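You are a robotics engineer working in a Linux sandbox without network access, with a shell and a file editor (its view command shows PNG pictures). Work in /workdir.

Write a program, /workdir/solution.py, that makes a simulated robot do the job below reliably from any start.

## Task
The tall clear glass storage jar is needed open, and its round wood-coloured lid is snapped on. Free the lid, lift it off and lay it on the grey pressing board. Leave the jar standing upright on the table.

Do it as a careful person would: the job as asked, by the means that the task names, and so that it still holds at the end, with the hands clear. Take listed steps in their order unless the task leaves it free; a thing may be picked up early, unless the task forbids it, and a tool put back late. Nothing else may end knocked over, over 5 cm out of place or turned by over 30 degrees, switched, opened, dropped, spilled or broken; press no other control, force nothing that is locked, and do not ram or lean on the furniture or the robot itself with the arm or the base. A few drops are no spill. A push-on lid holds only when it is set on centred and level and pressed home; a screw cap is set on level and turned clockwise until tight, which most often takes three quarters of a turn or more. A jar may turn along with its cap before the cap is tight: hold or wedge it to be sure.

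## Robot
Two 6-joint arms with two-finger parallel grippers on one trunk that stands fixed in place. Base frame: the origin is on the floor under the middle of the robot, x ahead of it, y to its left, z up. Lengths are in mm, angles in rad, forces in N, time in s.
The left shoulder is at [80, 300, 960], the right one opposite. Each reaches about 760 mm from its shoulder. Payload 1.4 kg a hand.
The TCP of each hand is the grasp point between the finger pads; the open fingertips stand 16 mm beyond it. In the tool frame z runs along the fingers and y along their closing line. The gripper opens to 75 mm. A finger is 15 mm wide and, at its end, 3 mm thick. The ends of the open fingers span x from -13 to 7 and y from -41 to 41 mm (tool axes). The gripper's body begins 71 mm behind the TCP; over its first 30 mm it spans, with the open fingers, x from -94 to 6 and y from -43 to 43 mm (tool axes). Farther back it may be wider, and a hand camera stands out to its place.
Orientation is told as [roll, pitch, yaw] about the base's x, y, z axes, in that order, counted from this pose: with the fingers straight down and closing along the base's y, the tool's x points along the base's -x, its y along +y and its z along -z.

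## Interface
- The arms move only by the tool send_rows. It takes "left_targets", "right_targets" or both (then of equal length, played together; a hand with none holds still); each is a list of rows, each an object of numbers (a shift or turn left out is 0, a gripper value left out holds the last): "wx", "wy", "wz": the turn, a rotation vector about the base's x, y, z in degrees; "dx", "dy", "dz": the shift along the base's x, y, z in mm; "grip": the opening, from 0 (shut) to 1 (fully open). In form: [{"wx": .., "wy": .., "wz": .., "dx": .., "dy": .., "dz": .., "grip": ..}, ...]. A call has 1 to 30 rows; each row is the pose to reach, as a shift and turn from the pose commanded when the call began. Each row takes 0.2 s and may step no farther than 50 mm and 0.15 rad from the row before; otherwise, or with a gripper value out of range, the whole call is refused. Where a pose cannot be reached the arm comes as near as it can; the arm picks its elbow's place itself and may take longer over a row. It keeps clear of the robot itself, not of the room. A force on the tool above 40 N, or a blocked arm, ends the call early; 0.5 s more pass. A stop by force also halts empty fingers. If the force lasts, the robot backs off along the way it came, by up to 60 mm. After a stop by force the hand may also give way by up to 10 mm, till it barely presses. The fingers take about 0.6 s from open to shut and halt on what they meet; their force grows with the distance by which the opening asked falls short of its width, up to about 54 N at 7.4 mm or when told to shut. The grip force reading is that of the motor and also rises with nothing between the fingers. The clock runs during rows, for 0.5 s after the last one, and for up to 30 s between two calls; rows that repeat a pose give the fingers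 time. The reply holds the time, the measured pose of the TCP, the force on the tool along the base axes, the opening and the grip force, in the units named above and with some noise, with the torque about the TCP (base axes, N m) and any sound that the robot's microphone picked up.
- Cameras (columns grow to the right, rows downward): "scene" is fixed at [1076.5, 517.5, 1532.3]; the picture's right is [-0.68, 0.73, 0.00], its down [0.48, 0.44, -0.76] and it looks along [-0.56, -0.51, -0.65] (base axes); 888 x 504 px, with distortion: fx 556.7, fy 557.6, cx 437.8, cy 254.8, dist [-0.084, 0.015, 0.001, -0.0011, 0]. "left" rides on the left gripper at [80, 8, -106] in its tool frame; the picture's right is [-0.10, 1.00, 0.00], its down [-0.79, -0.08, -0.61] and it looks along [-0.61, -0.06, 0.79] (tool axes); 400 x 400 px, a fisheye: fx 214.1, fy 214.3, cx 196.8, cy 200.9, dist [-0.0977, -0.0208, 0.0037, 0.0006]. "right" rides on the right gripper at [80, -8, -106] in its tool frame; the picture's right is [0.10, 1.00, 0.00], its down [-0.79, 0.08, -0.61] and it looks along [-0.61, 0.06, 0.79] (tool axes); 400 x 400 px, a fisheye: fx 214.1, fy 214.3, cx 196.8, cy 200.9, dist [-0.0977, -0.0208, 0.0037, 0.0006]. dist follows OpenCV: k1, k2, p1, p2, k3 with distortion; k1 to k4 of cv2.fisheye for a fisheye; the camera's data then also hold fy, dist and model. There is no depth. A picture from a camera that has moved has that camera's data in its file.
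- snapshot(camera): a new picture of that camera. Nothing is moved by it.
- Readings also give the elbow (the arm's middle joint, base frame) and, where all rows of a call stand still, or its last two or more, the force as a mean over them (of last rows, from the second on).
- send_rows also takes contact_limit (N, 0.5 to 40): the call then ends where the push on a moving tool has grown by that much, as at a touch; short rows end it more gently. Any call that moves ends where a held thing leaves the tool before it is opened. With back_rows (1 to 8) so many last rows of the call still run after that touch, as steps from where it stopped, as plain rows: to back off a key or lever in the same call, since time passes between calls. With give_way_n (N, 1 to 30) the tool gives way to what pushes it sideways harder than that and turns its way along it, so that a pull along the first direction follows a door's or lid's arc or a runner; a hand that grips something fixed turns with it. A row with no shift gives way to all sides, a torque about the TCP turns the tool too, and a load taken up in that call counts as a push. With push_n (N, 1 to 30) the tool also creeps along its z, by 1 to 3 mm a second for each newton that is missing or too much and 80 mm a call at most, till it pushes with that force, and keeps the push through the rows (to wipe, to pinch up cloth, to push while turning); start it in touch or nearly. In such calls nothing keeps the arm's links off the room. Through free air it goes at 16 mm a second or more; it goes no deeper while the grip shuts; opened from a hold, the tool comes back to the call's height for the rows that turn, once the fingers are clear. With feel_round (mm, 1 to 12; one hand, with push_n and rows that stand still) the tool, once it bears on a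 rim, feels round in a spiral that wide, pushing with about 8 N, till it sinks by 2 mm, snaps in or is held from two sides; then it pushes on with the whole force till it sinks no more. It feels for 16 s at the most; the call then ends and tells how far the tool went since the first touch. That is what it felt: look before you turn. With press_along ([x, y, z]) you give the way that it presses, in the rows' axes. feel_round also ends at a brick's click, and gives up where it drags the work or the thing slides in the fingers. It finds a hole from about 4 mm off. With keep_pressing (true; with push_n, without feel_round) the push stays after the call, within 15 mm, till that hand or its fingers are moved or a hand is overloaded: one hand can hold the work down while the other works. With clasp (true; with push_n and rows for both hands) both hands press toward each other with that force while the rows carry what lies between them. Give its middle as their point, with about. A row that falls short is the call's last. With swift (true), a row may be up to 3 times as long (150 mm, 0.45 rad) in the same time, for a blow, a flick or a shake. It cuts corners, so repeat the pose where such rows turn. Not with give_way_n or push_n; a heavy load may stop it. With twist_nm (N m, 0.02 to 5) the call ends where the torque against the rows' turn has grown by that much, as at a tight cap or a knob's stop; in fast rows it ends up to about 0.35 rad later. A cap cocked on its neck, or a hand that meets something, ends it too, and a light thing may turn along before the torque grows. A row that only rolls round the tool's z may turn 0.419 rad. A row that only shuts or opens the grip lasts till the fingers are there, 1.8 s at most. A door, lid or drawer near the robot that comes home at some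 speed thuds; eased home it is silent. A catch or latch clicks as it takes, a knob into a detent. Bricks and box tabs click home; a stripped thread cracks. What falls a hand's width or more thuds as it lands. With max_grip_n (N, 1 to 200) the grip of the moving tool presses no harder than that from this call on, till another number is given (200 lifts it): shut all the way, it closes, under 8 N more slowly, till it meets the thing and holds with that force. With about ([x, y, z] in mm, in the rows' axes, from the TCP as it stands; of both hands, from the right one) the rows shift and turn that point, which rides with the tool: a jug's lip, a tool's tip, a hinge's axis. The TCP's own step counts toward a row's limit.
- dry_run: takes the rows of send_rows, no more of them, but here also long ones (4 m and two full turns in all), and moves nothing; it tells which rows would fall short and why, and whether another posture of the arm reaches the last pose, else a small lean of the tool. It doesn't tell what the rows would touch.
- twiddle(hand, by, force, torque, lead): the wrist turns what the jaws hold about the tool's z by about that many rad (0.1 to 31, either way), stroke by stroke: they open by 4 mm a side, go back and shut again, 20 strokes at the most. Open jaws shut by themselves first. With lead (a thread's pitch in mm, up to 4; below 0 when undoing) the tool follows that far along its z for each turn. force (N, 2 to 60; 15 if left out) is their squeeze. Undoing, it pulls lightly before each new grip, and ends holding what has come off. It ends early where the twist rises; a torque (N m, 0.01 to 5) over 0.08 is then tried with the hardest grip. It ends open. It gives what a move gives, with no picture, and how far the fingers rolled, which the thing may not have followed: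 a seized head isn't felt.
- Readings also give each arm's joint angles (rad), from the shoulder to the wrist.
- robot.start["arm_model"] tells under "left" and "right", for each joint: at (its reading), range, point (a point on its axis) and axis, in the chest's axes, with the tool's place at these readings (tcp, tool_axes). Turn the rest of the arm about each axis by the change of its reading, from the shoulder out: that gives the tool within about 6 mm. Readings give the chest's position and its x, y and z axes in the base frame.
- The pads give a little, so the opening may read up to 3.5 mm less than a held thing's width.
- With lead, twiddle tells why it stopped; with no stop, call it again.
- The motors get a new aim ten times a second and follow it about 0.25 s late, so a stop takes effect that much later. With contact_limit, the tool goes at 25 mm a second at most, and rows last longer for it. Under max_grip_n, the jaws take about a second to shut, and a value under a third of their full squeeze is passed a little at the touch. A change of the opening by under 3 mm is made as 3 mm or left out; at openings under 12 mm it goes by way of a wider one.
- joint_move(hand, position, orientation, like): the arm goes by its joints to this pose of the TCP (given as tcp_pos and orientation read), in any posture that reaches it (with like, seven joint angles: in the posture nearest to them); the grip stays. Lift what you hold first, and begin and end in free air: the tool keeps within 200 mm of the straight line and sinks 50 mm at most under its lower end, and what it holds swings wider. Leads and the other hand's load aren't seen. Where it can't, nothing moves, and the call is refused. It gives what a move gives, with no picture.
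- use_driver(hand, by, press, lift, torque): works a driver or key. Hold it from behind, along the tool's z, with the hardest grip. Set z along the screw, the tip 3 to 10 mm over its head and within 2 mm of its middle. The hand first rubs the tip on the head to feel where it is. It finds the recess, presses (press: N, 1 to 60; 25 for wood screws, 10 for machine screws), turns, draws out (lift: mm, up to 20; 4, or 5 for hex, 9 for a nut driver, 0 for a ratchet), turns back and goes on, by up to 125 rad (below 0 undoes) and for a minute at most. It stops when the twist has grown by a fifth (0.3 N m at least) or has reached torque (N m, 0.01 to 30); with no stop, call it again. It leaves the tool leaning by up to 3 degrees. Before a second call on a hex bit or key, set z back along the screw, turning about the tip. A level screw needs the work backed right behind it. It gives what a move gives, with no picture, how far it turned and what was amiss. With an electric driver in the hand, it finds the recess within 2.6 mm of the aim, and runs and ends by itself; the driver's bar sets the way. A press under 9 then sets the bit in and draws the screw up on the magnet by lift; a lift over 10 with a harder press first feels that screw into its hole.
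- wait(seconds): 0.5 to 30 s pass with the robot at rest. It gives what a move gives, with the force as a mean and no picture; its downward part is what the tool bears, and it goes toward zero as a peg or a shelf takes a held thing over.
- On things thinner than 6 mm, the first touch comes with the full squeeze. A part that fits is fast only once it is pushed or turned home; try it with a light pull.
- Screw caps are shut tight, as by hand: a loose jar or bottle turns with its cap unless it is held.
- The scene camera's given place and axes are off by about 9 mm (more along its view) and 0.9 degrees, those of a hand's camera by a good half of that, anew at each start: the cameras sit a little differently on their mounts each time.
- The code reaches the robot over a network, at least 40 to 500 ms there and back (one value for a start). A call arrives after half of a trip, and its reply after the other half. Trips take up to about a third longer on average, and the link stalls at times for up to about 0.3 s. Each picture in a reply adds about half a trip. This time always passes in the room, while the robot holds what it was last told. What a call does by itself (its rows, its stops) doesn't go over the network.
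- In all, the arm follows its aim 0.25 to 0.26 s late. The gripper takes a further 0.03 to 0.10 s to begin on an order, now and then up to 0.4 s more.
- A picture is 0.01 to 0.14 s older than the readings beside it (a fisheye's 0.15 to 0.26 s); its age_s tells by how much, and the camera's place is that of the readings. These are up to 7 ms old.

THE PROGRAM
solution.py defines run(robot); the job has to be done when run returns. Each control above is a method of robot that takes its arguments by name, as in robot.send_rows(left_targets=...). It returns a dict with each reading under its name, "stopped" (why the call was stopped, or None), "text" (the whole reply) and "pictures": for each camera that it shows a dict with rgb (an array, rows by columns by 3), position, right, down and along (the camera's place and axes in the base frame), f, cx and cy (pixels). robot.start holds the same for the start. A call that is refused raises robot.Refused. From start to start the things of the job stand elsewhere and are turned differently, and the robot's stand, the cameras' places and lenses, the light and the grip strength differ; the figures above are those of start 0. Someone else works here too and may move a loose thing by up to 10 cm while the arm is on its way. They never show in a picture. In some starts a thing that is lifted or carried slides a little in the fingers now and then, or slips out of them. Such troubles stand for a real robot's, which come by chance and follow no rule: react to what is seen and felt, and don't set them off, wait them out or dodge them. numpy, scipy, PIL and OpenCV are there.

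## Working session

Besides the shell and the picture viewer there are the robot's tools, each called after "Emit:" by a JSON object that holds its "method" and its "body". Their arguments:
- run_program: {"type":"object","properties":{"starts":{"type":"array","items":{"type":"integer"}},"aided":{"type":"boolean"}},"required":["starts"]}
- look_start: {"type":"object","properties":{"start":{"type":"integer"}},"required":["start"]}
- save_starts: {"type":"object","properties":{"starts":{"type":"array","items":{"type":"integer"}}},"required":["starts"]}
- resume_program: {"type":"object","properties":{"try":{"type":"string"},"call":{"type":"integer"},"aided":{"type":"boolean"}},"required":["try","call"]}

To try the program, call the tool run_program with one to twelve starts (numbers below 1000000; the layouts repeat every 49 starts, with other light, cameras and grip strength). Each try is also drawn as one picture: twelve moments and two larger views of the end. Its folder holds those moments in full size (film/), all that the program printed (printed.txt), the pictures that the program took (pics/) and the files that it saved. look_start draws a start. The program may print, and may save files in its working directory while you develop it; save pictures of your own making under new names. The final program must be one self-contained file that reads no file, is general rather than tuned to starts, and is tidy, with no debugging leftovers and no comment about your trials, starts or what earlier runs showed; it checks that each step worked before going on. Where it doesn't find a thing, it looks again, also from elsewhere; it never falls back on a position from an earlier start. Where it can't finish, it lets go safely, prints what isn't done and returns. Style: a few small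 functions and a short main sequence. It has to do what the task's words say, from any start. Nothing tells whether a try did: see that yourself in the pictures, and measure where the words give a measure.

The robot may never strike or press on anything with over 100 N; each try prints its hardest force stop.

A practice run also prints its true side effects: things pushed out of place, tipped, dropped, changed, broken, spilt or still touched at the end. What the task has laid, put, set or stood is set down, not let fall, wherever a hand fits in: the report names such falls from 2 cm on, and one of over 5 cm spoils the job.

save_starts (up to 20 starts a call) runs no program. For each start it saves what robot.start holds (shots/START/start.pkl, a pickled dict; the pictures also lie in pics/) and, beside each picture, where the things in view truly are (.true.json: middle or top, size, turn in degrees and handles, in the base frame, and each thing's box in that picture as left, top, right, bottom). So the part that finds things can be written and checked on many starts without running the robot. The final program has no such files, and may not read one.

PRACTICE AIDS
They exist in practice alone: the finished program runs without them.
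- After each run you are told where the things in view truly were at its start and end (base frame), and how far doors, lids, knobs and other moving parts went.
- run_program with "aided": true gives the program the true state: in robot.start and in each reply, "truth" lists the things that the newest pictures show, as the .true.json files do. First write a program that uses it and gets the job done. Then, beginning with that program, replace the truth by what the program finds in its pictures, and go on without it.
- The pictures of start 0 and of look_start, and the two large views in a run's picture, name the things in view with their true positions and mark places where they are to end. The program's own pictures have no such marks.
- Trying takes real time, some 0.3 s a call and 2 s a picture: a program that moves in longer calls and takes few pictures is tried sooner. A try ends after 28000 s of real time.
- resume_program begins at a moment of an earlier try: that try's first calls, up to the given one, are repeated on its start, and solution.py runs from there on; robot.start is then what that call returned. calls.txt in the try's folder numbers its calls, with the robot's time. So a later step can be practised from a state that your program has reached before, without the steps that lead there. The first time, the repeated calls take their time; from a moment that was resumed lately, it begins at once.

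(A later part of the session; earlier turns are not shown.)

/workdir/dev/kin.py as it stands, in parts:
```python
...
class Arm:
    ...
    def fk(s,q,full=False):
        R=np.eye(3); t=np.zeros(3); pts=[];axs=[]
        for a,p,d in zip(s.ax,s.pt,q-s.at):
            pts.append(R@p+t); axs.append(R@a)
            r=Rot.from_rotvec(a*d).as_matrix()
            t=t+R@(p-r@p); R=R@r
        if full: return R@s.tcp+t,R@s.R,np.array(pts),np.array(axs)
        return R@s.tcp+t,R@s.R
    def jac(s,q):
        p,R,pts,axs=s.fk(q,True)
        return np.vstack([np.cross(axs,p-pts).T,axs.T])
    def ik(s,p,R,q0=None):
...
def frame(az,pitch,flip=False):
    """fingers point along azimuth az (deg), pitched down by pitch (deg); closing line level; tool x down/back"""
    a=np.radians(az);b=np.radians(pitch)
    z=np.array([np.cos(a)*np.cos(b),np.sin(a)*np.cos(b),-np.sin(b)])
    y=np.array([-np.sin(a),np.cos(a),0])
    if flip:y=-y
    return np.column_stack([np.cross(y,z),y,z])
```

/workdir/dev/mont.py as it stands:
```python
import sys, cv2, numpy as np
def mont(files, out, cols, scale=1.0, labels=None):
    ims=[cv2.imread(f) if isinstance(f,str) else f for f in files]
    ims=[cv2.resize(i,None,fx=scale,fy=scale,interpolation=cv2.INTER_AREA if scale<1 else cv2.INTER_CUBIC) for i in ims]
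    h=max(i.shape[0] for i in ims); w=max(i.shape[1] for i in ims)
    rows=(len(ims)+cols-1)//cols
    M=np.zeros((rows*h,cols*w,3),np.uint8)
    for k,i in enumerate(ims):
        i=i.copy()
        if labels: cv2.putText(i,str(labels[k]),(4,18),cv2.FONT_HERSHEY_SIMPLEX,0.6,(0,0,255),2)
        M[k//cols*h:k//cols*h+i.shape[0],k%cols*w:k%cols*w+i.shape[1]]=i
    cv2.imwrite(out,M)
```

```bash
cd /workdir; cut -c1-170 runs/006_start6/printed.txt | head -34; python3 -c "
import sys,glob,cv2; sys.path.insert(0,'dev')
from mont import mont
f=sorted(glob.glob('runs/006_start6/pics/*left.png'))[1:]+sorted(glob.glob('runs/006_start6/pics/*right.png'))[1:]
ims=[cv2.imread(x)[::-1,::-1][130:310,100:300] for x in f]+[cv2.imread(x)[120:300,350:550] for x in sorted(glob.glob('runs/006_start6/pics/*scene.png'))[1:4]]
mont(ims,'dev/m1.png',5,1.9,[x[-13:-4] for x in f]+['s','s'])
"
```

```text
## start t 0.0 stopped: None []
    l [ 251.7  108.1 1025.4] cmd-p [0. 0. 0.] dR [0. 0. 0.] F [0.9, 0.0, 0.0] T [-0.01, -0.02, 0.0] w 75.0 gf 0.0
    r [ 259.6  -80.5 1025.5] cmd-p [0. 0. 0.] dR [0. 0. 0.] F [0.2, -0.6, 0.2] T [0.0, 0.03, 0.0] w 75.0 gf 0.1
    [('glass', [441.0, 7.0, 832.0], 0, [750.0, 914.0]), ('lid', [441.0, 7.0, 917.0], 0, [904.0, 930.0])]
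## beside t 5.1 stopped: None []
    l [442.7 109.3 929. ] cmd-p [-1.7 -2.3 -5. ] dR [-0.5  0.6 -0.6] F [1.3, 1.8, 1.9] T [0.08, 0.05, -0.01] w 75.0 gf 0.0
    r [440.3 -93.9 929.6] cmd-p [ 0.7  0.9 -5.6] dR [0.3 0.5 0.4] F [1.6, -1.6, 1.9] T [-0.11, 0.05, -0.05] w 75.0 gf 0.0
    [('glass', [441.0, 7.0, 832.0], 0, [750.0, 914.0]), ('lid', [441.0, 7.0, 917.0], 0, [904.0, 930.0])]
## near t 6.9 stopped: None []
    l [442.   61.8 929.3] cmd-p [-1.   0.2 -5.3] dR [0.5 0.3 0.2] F [1.0, 0.6, 1.8] T [-0.06, 0.01, -0.05] w 75.0 gf 0.0
    r [442.6 -48.5 929.6] cmd-p [-1.6  0.5 -5.6] dR [-0.5  0.6 -0.1] F [1.6, -1.4, 0.7] T [0.02, 0.02, 0.08] w 75.0 gf 0.1
    [('glass', [441.0, 7.0, 832.0], 0, [750.0, 914.0]), ('lid', [441.0, 7.0, 917.0], 0, [904.0, 930.0])]
## in 40 t 9.9 stopped: None []
    l [441.8  51.6 928.6] cmd-p [-0.8 -4.6 -4.6] dR [ 0.4 -0.3 -0.2] F [-0.8, 3.0, 2.6] T [-0.04, 0.01, -0.07] w 75.0 gf 0.0
    r [442.1 -37.4 930.1] cmd-p [-1.1  4.4 -6.1] dR [-0.5  0.2  0.1] F [-1.3, -2.7, 1.4] T [0.03, -0.01, 0.08] w 75.0 gf 0.0
    [('glass', [441.0, 7.0, 832.0], 0, [750.0, 914.0]), ('lid', [441.0, 6.0, 917.0], 0, [904.0, 930.0])]
## in 30 t 12.6 stopped: None []
    l [444.3  50.3 928.4] cmd-p [ -3.3 -13.3  -4.4] dR [-0.  -1.3 -1.6] F [0.5, 8.0, 4.1] T [-0.1, 0.15, -0.14] w 75.0 gf 0.3
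    r [444.4 -36.9 929.2] cmd-p [-3.4 13.9 -5.2] dR [ 0.1 -1.   1.6] F [-2.9, -8.1, 2.6] T [0.06, 0.01, 0.15] w 75.0 gf 0.0
    [('glass', [443.0, 6.0, 833.0], 1, [749.0, 916.0]), ('lid', [445.0, 6.0, 918.0], 1, [904.0, 932.0])]
## in 20 t 15.3 stopped: None []
    l [449.5  49.2 928. ] cmd-p [ -8.5 -22.2  -4. ] dR [-0.7 -1.2 -3.1] F [-1.3, 12.1, 3.9] T [-0.1, 0.12, -0.27] w 75.0 gf 0.1
    r [449.3 -36.2 927.9] cmd-p [-8.3 23.2 -3.9] dR [ 0.7 -1.   3.3] F [-2.2, -11.7, 3.9] T [0.16, 0.08, 0.29] w 75.0 gf 0.1
    [('glass', [450.0, 6.0, 833.0], 1, [749.0, 916.0]), ('lid', [452.0, 6.0, 918.0], 1, [904.0, 932.0])]
## up 935 t 18.5 stopped: None []
    l [449.3  49.3 928.5] cmd-p [ -8.3 -22.3   6.5] dR [-1.1 -1.4 -3.2] F [-2.3, 9.9, 0.2] T [-0.19, -0.11, -0.17] w 75.0 gf 0.6
    r [449.2 -36.3 928.2] cmd-p [-8.2 23.3  6.8] dR [ 1.4 -1.5  3.4] F [-4.0, -10.5, -0.1] T [0.13, -0.15, 0.21] w 75.0 gf 0.2
    [('glass', [450.0, 6.0, 833.0], 1, [749.0, 916.0]), ('lid', [452.0, 6.0, 918.0], 1, [904.0, 932.0])]
## up 945 t 20.8 stopped: None []
    l [449.6  49.1 929.3] cmd-p [ -8.6 -22.1  15.7] dR [-2.4 -1.8 -3.7] F [-0.6, 8.9, -2.2] T [-0.09, -0.17, -0.26] w 75.0 gf 0.2
    r [449.5 -36.6 929.1] cmd-p [-8.5 23.6 15.9] dR [ 2.4 -1.9  3.8] F [-0.5, -9.2, -1.8] T [0.15, -0.1, 0.26] w 75.0 gf 0.3
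    [('glass', [451.0, 6.0, 833.0], 1, [749.0, 917.0]), ('lid', [453.0, 6.0, 918.0], 1, [904.0, 932.0])]
## up 955 t 23.1 stopped: None []
    l [446.4  50.1 931.5] cmd-p [ -5.4 -23.1  23.5] dR [-3.3 -3.2 -3.9] F [-0.1, 7.8, -3.8] T [-0.14, -0.06, -0.18] w 75.0 gf 0.4
```

View /workdir/dev/m1.png

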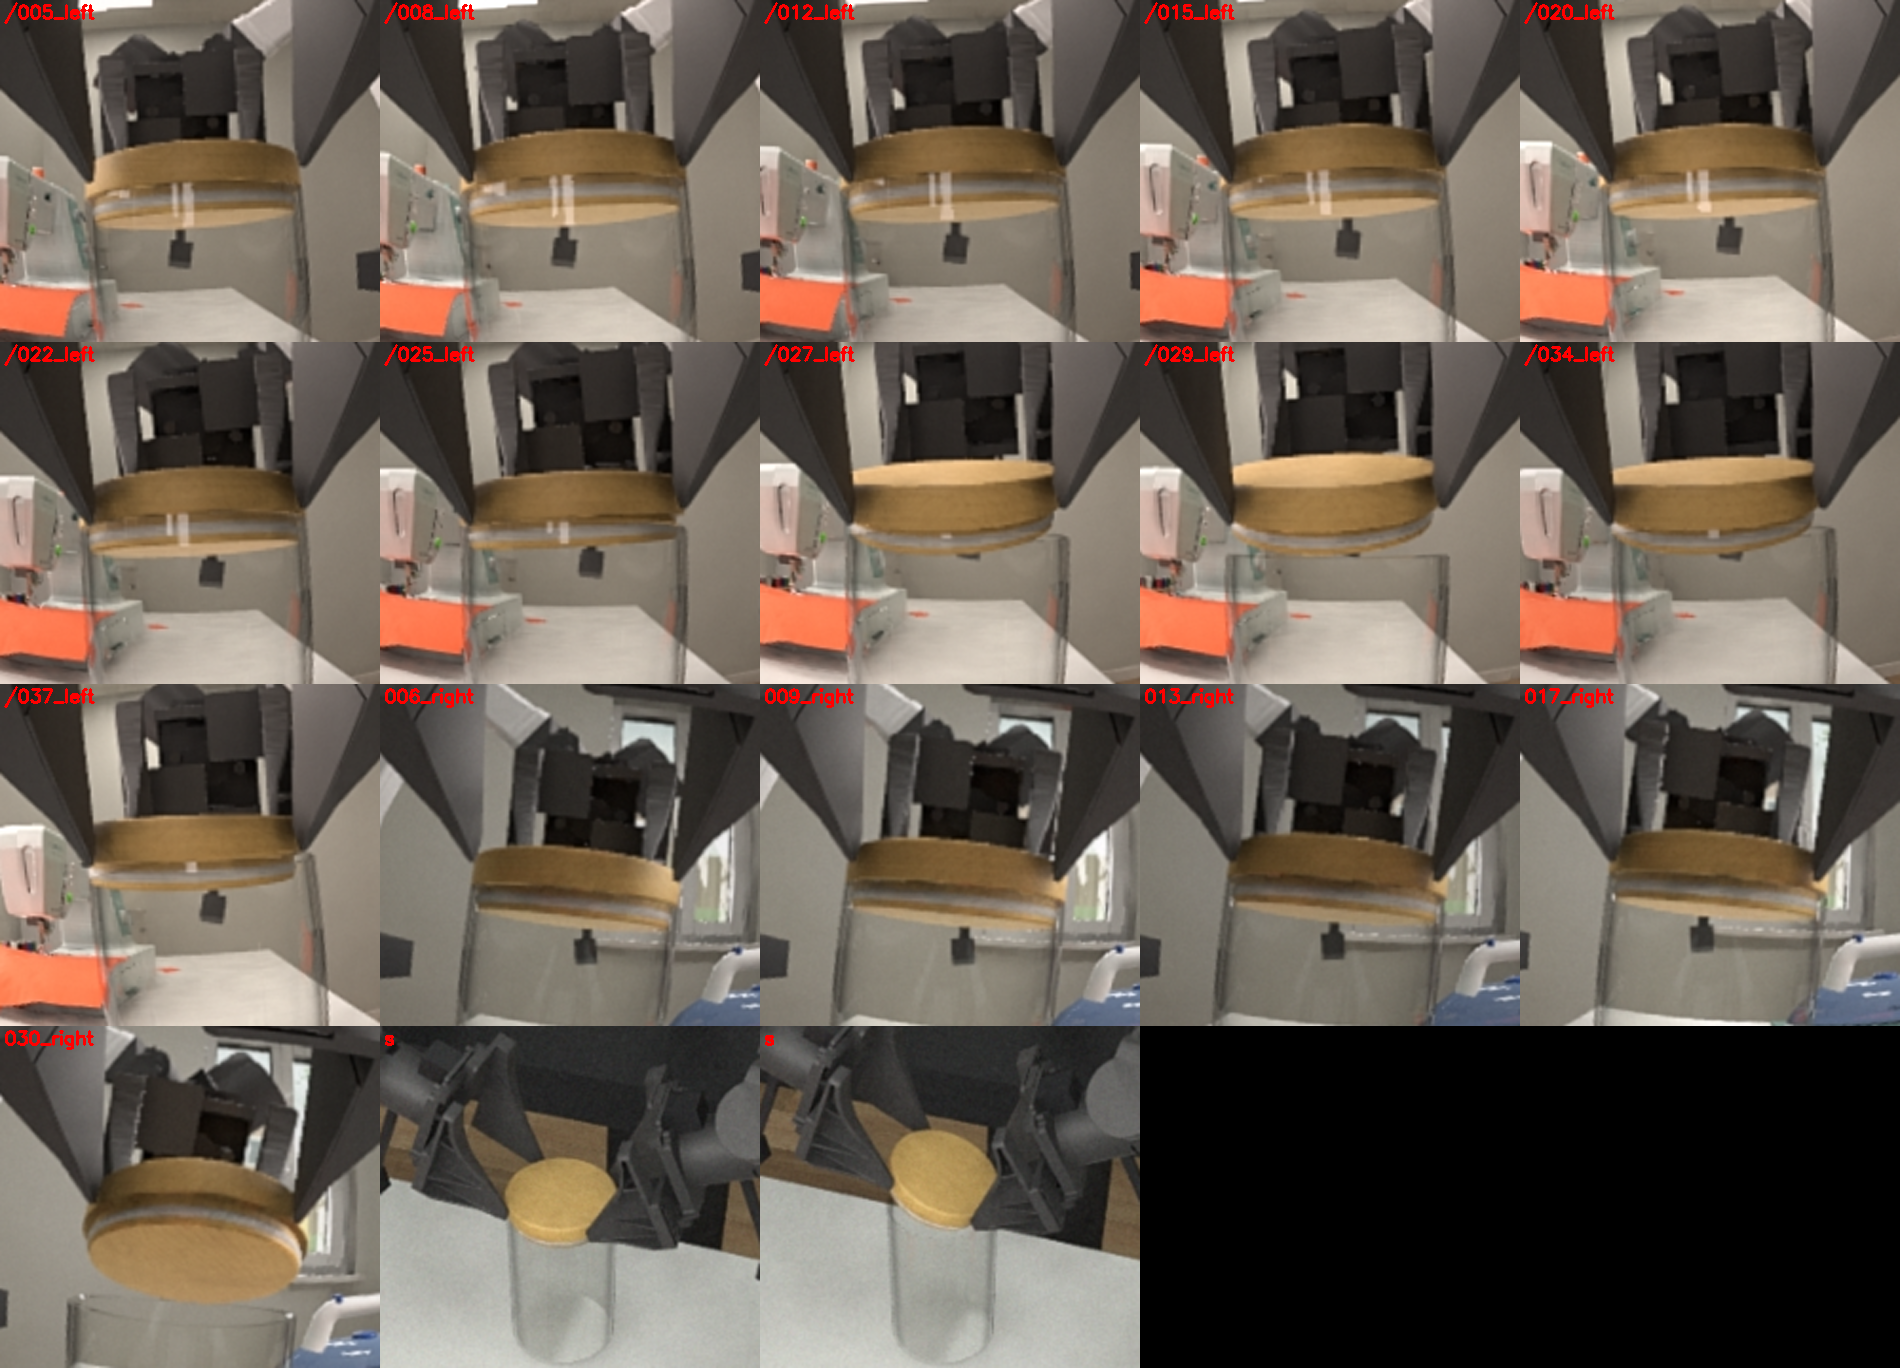

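```bash
cd /workdir; cat > dev/stiff.py <<'E'
import sys; sys.path.insert(0,'/workdir/dev')
from kin import *
np.set_printoptions(precision=3,suppress=True,linewidth=170)
log=pickle.load(open(sys.argv[1],'rb'))
for h in ('left','right'):
    A=Arm(h,log[0]); D=[];T=[]
    for r in log:
        if 'cmd' not in r: continue
        q=np.array(r[h+'_joint angles'])[A.idx]
        p,R=A.fk(q)
        qc,e=A.ik(*r['cmd'][h],q)
        J=A.jac(q); J[:3]/=1000
        tau=-J.T@np.r_[r[h+'_force'],r[h+'_ft_torque']]
        print(h[0],'fkerr',np.round(p-r[h+'_tcp_pos'],1),'dq',qc-q,'tau',np.round(tau,2))
        D.append(qc-q);T.append(tau)
    D=np.array(D);T=np.array(T)
    print([np.round(np.polyfit(D[:,j],T[:,j],1),2) for j in range(6)])
E
python3 dev/stiff.py runs/006_start6/log.pkl
```

```text
l fkerr [ 0.1 -0.   0. ] dq [-0.005  0.008 -0.009  0.007 -0.01  -0.007] tau [-1.4  -0.64 -2.22 -1.6   0.18 -0.31]
l fkerr [-0.5  0.2  0. ] dq [ 0.004  0.016  0.001 -0.004 -0.011 -0.005] tau [ 0.93  0.7   0.75  0.21 -0.07  0.02]
l fkerr [-0.2  0.3  0.1] dq [ 0.003  0.006  0.009 -0.011  0.009  0.003] tau [0.42 0.76 0.77 0.27 0.14 0.05]
l fkerr [ 0.2 -0.   0. ] dq [ 0.013  0.007  0.006 -0.021  0.012  0.005] tau [ 0.88  1.03  0.37 -0.03  0.22 -0.02]
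l fkerr [-0.4 -0.4 -0.5] dq [ 0.031  0.012  0.005 -0.04   0.006 -0.   ] tau [ 3.06  1.54  0.69 -0.03 -0.03 -0.07]
l fkerr [-0.1  0.1  0.1] dq [ 0.052  0.02   0.001 -0.047 -0.005  0.002] tau [ 4.12  1.42 -0.11 -0.45 -0.11 -0.05]
l fkerr [-0.1  0.1  0.1] dq [ 0.05   0.003 -0.012 -0.025 -0.014  0.005] tau [ 3.11  0.09 -1.13 -0.61 -0.27  0.08]
l fkerr [-0.   0.3  0.1] dq [ 0.045 -0.011 -0.016 -0.021 -0.035  0.007] tau [ 3.06 -0.84 -1.35 -0.51 -0.68  0.25]
l fkerr [-0.   0.2  0. ] dq [ 0.042 -0.019 -0.023 -0.035 -0.046  0.009] tau [ 2.81 -1.57 -1.74 -0.62 -0.82  0.15]
l fkerr [-0.5  0.2 -0.1] dq [ 0.04  -0.026 -0.023 -0.042 -0.067  0.005] tau [ 2.41 -1.88 -2.02 -0.73 -0.83  0.13]
l fkerr [-0.1 -0.2  0.5] dq [ 0.038 -0.027 -0.026 -0.036 -0.07   0.002] tau [ 2.63 -1.8  -1.8  -0.63 -0.95  0.08]
l fkerr [-0.4 -0.  -0.3] dq [ 0.038  0.006 -0.001 -0.064 -0.077  0.   ] tau [ 2.76  0.38 -0.42 -0.46 -0.54 -0.12]
l fkerr [-0.4 -0.1 -0.5] dq [ 0.05   0.027  0.015 -0.057 -0.053 -0.002] tau [ 4.18  2.34  0.71 -0.24 -0.31 -0.2 ]
[array([75.37, -0.1 ]), array([73.49, -0.01]), array([78.34, -0.14]), array([-2.82, -0.5 ]), array([11.12, -0.  ]), array([26.1 , -0.05])]
r fkerr [-0.4  0.2  0.3] dq [-0.006  0.009 -0.007  0.004 -0.012 -0.007] tau [-1.34 -0.99 -2.26 -1.44  0.07 -0.29]
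r fkerr [0.3 0.  0.2] dq [-0.     0.021 -0.005  0.    -0.009 -0.009] tau [ 0.99  0.71  0.83  0.26 -0.14  0.01]
r fkerr [ 0.2  0.  -0.3] dq [ 0.004  0.006  0.007 -0.003  0.008  0.001] tau [ 0.86  0.31  0.52  0.23 -0.13  0.08]
r fkerr [-0.   0.4  0.1] dq [ 0.012  0.013  0.001 -0.011  0.011  0.005] tau [ 0.61  0.55 -0.1  -0.17  0.17 -0.02]
r fkerr [0.5 0.1 0.1] dq [ 0.033  0.018 -0.    -0.032  0.006 -0.001] tau [ 2.2   0.96 -0.58 -0.55  0.16 -0.08]
r fkerr [ 0.2 -0.3  0.2] dq [ 0.053  0.026 -0.008 -0.041 -0.006  0.004] tau [ 3.69  1.47 -0.32 -0.51  0.1  -0.05]
r fkerr [-0.3  0.1 -0.2] dq [ 0.049  0.007 -0.016 -0.029 -0.018  0.006] tau [ 2.82 -0.09 -1.77 -0.93 -0.14  0.06]
r fkerr [-0.3  0.1 -0.2] dq [ 0.046 -0.008 -0.022 -0.023 -0.034  0.009] tau [ 3.19 -0.74 -1.35 -0.57 -0.58  0.19]
r fkerr [-0.1  0.2 -0. ] dq [ 0.042 -0.014 -0.022 -0.032 -0.036  0.008] tau [ 2.82 -0.9  -1.59 -0.77 -0.57  0.02]
r fkerr [ 0.   0.5 -0.3] dq [ 0.035 -0.006 -0.013 -0.011 -0.031  0.002] tau [ 2.67 -0.31 -0.92 -0.47 -0.58  0.08]
r fkerr [ 0.1  0.2 -0.1] dq [ 0.035 -0.005 -0.013 -0.009 -0.031  0.002] tau [ 2.58 -0.08 -0.85 -0.45 -0.52  0.1 ]
r fkerr [-0.1 -0.  -0.6] dq [ 0.037  0.023  0.012 -0.04  -0.031  0.002] tau [ 2.94  1.76  0.43 -0.19 -0.09 -0.06]
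r fkerr [-0.1  0.4 -0.3] dq [ 0.044  0.037  0.013 -0.02  -0.025 -0.001] tau [ 3.36  3.07  1.42  0.22  0.12 -0.01]
[array([66.44,  0.13]), array([68.8 , -0.24]), array([73.54, -0.1 ]), array([ 3.84, -0.34]), array([12.81,  0.04]), array([13.39, -0.02])]
```

```bash
cd /workdir; cat > dev/reach2.py <<'E'
import sys; sys.path.insert(0,'/workdir/dev')
from kin import *
np.set_printoptions(precision=2,suppress=True,linewidth=150)
L=Arm('left');Rr=Arm('right')
def hd(az): return np.array([np.cos(np.radians(az)),np.sin(np.radians(az)),0])
TIP=np.array([4,0,15.])
def tcp(c,az,pitch):
    R=frame(az,pitch); return np.array(c)-33*hd(az)-R@TIP,R
for pitch in (30,35,40,45,55):
  for al in (55,65,75,90):
    row=[]
    for y in (-50,0,50,100,150):
        best=(0,0)
        for phi in (-20,-10,0,10,20):
            xm=0
            ql=qr=None
            for x in range(560,820,10):
                ql,e1=L.ik(*tcp((x,y,780),phi-al,pitch),ql); qr,e2=Rr.ik(*tcp((x,y,780),phi+al,pitch),qr)
                if max(e1,e2)>1 or min(ql[2],qr[2])<0.45: break
                xm=x
            best=max(best,(xm,phi))
        row.append(best)
    print(pitch,al,row)
q,e=L.ik(*tcp((680,0,780),-65,40)); print(q,e)
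E
time python3 dev/reach2.py
```

```text
30 55 [(700, 10), (720, 0), (700, 0), (700, -10), (670, -10)]
30 65 [(680, 0), (690, 0), (680, 0), (670, -10), (660, -10)]
30 75 [(650, 0), (660, 0), (650, 0), (640, 0), (610, 0)]
30 90 [(590, 0), (600, 0), (590, 0), (580, 0), (560, 0)]
35 55 [(690, 10), (710, 0), (690, 0), (680, -10), (650, -10)]
35 65 [(670, 0), (680, 0), (670, 0), (660, -10), (640, -10)]
35 75 [(640, 0), (650, 0), (640, 0), (620, 0), (610, -10)]
35 90 [(590, 0), (590, 0), (590, 0), (570, 0), (0, 20)]
40 55 [(680, 10), (690, 0), (680, -10), (660, -10), (630, -10)]
40 65 [(650, 10), (670, 0), (650, 0), (650, -10), (620, -10)]
40 75 [(630, 0), (640, 0), (630, 0), (610, 0), (600, -10)]
40 90 [(580, 0), (590, 0), (580, 0), (560, 0), (0, 20)]
45 55 [(660, 10), (670, 0), (660, -10), (640, -10), (610, -10)]
45 65 [(640, 10), (650, 0), (640, 0), (630, -10), (610, -20)]
45 75 [(610, 0), (630, 0), (610, 0), (610, -10), (580, -10)]
45 90 [(570, 0), (580, 0), (570, 0), (560, -10), (0, 20)]
55 55 [(620, 10), (630, 0), (620, -10), (590, -10), (0, 20)]
55 65 [(610, 10), (620, 0), (610, -10), (590, -20), (0, 20)]
55 75 [(590, 10), (600, 0), (590, -10), (570, -10), (0, 20)]
55 90 [(0, 20), (560, 0), (0, 20), (0, 20), (0, 20)]
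[ 0.3   1.51  0.24  0.7   0.97 -0.61] 3.0736131071730566
real	0m11.745s
user	0m11.885s
sys	0m0.028s
```

```bash
cd /workdir; cat > dev/reach3.py <<'E'
import sys; sys.path.insert(0,'/workdir/dev')
from kin import *
np.set_printoptions(precision=2,suppress=True,linewidth=150)
L=Arm('left');Rr=Arm('right')
def hd(az): return np.array([np.cos(np.radians(az)),np.sin(np.radians(az)),0])
def fr(az,p,roll): return frame(az,p)@Rot.from_euler('z',roll,degrees=True).as_matrix()
def solve(A,p,R):
    for q0 in (A.at, np.array([.5,.5,1.5,-.5,1.5,1.5]),np.array([.5,.5,1.5,-.5,1.5,-1.5])):
        q,e=A.ik(p,R,q0)
        if e<1: return q,np.min(np.minimum(q-A.rng[:,0],A.rng[:,1]-q))
    return None,None
if __name__=='__main__':
  azs=(30,15,0,-15,-30,-45,-60,-75,-90,-105)
  for roll in (90,-90):
    for pitch in (0,10):
      print('roll',roll,'pitch',pitch,'tool x',fr(0,0,roll)[:,0],azs)
      for jar in [(341,-120),(362,67),(363,-37),(396,78),(458,-180),(450,0),(429,137),(575,111),(568,-51),(547,-122)]:
        row=[]
        for az in azs:
            q,m=solve(L,np.array([jar[0],jar[1],927.])-72*hd(az),fr(az,pitch,roll))
            row.append('  -- ' if m is None else '%5.2f'%m)
        print('  %12s'%(jar,),' '.join(row))
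E
time python3 dev/reach3.py
```

```text
roll 90 pitch 0 tool x [ 0.  1. -0.] (30, 15, 0, -15, -30, -45, -60, -75, -90, -105)
   (341, -120)   --    --   0.06  0.23  0.06   --    --    --    --   0.08
     (362, 67)   --    --    --    --    --    --    --    --    --    -- 
    (363, -37)   --    --   0.13  0.00   --    --    --    --    --    -- 
     (396, 78)   --   0.05   --    --    --    --    --    --    --    -- 
   (458, -180)   --    --   0.26  0.49  0.32  0.21  0.17  0.20  0.31  0.22
      (450, 0)   --   0.10  0.15   --    --    --    --    --   0.08   -- 
    (429, 137)   --    --    --    --    --    --    --    --    --    -- 
    (575, 111)  0.20  0.27  0.11  0.00   --    --   0.10  0.15   --    -- 
    (568, -51)  0.01  0.27  0.46  0.30  0.19  0.15  0.19  0.30  0.20   -- 
   (547, -122)   --   0.17  0.46  0.44  0.31  0.24  0.24  0.32  0.36  0.05
roll 90 pitch 10 tool x [ 0.  1. -0.] (30, 15, 0, -15, -30, -45, -60, -75, -90, -105)
   (341, -120)   --    --   0.16  0.37  0.53  0.33  0.23  0.26  0.27   -- 
     (362, 67)   --   0.14  0.26  0.20   --    --    --   0.04   --    -- 
    (363, -37)   --   0.15  0.21  0.45  0.32  0.16  0.12  0.23  0.07   -- 
     (396, 78)  0.00  0.16  0.36  0.20  0.01   --   0.04   --    --    -- 
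   (458, -180)   --    --   0.31  0.58  0.62  0.53  0.46  0.38  0.24   -- 
      (450, 0)   --   0.19  0.42  0.45  0.27  0.20  0.27  0.21   --    -- 
    (429, 137)  0.14  0.28  0.29  0.07   --    --   0.13   --    --    -- 
    (575, 111)  0.26  0.52  0.51  0.37  0.32  0.37  0.21   --    --    -- 
    (568, -51)   --   0.32  0.59  0.61  0.52  0.46  0.37  0.23   --    -- 
   (547, -122)   --   0.23  0.49  0.65  0.56  0.49  0.41  0.31  0.10   -- 
roll -90 pitch 0 tool x [ 0. -1. -0.] (30, 15, 0, -15, -30, -45, -60, -75, -90, -105)
   (341, -120)   --    --   0.08  0.00   --    --    --    --   0.14  0.18
     (362, 67)   --    --    --    --    --    --    --    --    --    -- 
    (363, -37)   --    --    --    --    --    --    --    --   0.11   -- 
     (396, 78)   --    --    --    --    --    --    --    --    --    -- 
   (458, -180)   --   0.01  0.32  0.27  0.19  0.18  0.24  0.37  0.47  0.18
      (450, 0)   --   0.09   --    --    --    --    --   0.15  0.11   -- 
    (429, 137)   --    --    --    --    --    --    --   0.01   --    -- 
    (575, 111)  0.21  0.06   --    --   0.03  0.16  0.33  0.12   --    -- 
    (568, -51)  0.02  0.33  0.25  0.17  0.16  0.23  0.36  0.45  0.17   -- 
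   (547, -122)   --   0.21  0.38  0.27  0.23  0.27  0.37  0.49  0.30   -- 
roll -90 pitch 10 tool x [ 0. -1. -0.] (30, 15, 0, -15, -30, -45, -60, -75, -90, -105)
   (341, -120)   --    --    --   0.15  0.33  0.23  0.27  0.42  0.51  0.25
     (362, 67)   --    --   0.03   --    --    --   0.19  0.26  0.14   -- 
    (363, -37)   --    --    --   0.25  0.15  0.12  0.24  0.49  0.30  0.14
     (396, 78)   --    --   0.13   --    --   0.10  0.33  0.24  0.14   -- 
   (458, -180)   --    --   0.05  0.29  0.40  0.48  0.56  0.65  0.50  0.25
      (450, 0)   --    --   0.21  0.27  0.20  0.27  0.45  0.42  0.19   -- 
    (429, 137)   --   0.06  0.01   --   0.04  0.24  0.32  0.15   --    -- 
    (575, 111)   --   0.27  0.36  0.33  0.40  0.58  0.43  0.20   --    -- 
    (568, -51)   --   0.06  0.30  0.41  0.48  0.56  0.65  0.48  0.23   -- 
   (547, -122)   --    --   0.23  0.37  0.45  0.53  0.61  0.62  0.34   -- 
real	0m11.972s
user	0m11.927s
sys	0m0.088s
```

```bash
cd /workdir; python3 - <<'E'
import json,glob
seen={}
for f in glob.glob('shots/*/pics/*.true.json'):
    for t in json.load(open(f))['things']:
        if t['name'] not in seen and 'size' in t: seen[t['name']]=(f,t)
for k,v in seen.items(): print(v[0][:10],{a:b for a,b in v[1].items() if a!='box'})
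import pickle
log=pickle.load(open('runs/006_start6/log.pkl','rb'))
s={}
for r in log:
    for t in r.get('truth') or []: s[t['name']]=t
for t in s.values(): print({a:b for a,b in t.items() if a!='box'})
E
python3 -c "
import sys,cv2; sys.path.insert(0,'dev')
from mont import mont
mont([cv2.imread(f'shots/{i}/pics/000_{c}.png')[::-1,::-1] for i in range(0,20) for c in ('left','right')],'dev/m0.png',8,0.62,[i//2 for i in range(40)])
"
```

```text
shots/3/pi {'name': 'glass storage jar', 'centre': [517.0, 28.0, 832.0], 'size': [100.0, 100.0, 164.0], 'yaw': -18.0, 'tilt': 0, 'foot_top_z': [750.0, 914.0]}
shots/3/pi {'name': 'pressing board', 'top': [792.0, 94.0, 761.0], 'size': [370.0, 290.0], 'yaw': -84.0}
shots/3/pi {'name': 'lid', 'centre': [517.0, 28.0, 917.0], 'size': [100.0, 100.0, 25.0], 'yaw': -18.0, 'tilt': 0, 'foot_top_z': [904.0, 930.0]}
shots/18/p {'name': 'sewing machine', 'centre': [707.0, -463.0, 920.0], 'size': [450.0, 192.0, 340.0], 'yaw': -90.0, 'tilt': 0, 'foot_top_z': [750.0, 1090.0]}
{'name': 'glass storage jar', 'centre': [454.0, 8.0, 834.0], 'size': [100.0, 100.0, 164.0], 'yaw': 59.0, 'tilt': 3, 'foot_top_z': [748.0, 920.0]}
{'name': 'pressing board', 'centre': [710.0, 110.0, 756.0], 'size': [380.0, 300.0, 12.0], 'yaw': -90.0, 'tilt': 0, 'foot_top_z': [750.0, 762.0]}
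{'name': 'lid', 'centre': [462.0, 8.0, 926.0], 'size': [100.0, 100.0, 25.0], 'yaw': 60.0, 'tilt': 10, 'foot_top_z': [902.0, 951.0]}
{'name': 'upper basket panel', 'centre': [714.0, -356.0, 822.0], 'corners': [[835.0, -455.0, 839.0], [809.0, -297.0, 777.0], [596.0, -259.0, 789.0], [602.0, -463.0, 833.0]], 'top_z': 845.0, 'own_corners': [[596.0, -259.0, 789.0], [602.0, -463.0, 833.0], [835.0, -455.0, 839.0], [807.0, -308.0, 762.0]], 'lies_open': 0.89}
{'name': 'lower basket panel', 'centre': [714.0, -357.0, 821.0], 'corners': [[835.0, -456.0, 837.0], [809.0, -297.0, 777.0], [596.0, -260.0, 789.0], [602.0, -464.0, 832.0]], 'top_z': 845.0, 'own_corners': [[596.0, -260.0, 789.0], [602.0, -464.0, 832.0], [835.0, -456.0, 837.0], [803.0, -314.0, 770.0]], 'lies_open': 0.89}
{'name': 'iron heat dial', 'centre': [725.0, 385.0, 835.0], 'handles': [[725.0, 385.0, 836.0]], 'moves': 'turns', 'axis': [0.0, 0.0, -1.0], 'pivot': [725.0, 385.0, 830.0], 'now': 0.0, 'shut_open': [0.0, 270.0]}
{'name': 'iron', 'centre': [710.0, 385.0, 832.0], 'size': [280.0, 115.0, 151.0], 'yaw': 0.0, 'tilt': 0, 'foot_top_z': [756.0, 907.0], 'handles': [[720.0, 385.0, 885.0]]}
{'name': 'iron rest', 'centre': [710.0, 385.0, 753.0], 'size': [135.0, 300.0, 6.0], 'yaw': -90.0, 'tilt': 0, 'foot_top_z': [750.0, 756.0]}
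{'name': 'accessory drawer', 'centre': [636.0, -467.0, 778.0], 'handles': [[605.0, -467.0, 772.0]], 'moves': 'slides', 'axis': [-1.0, 0.0, 0.0], 'now': 0.0, 'shut_open': [0.0, 56.0]}
```

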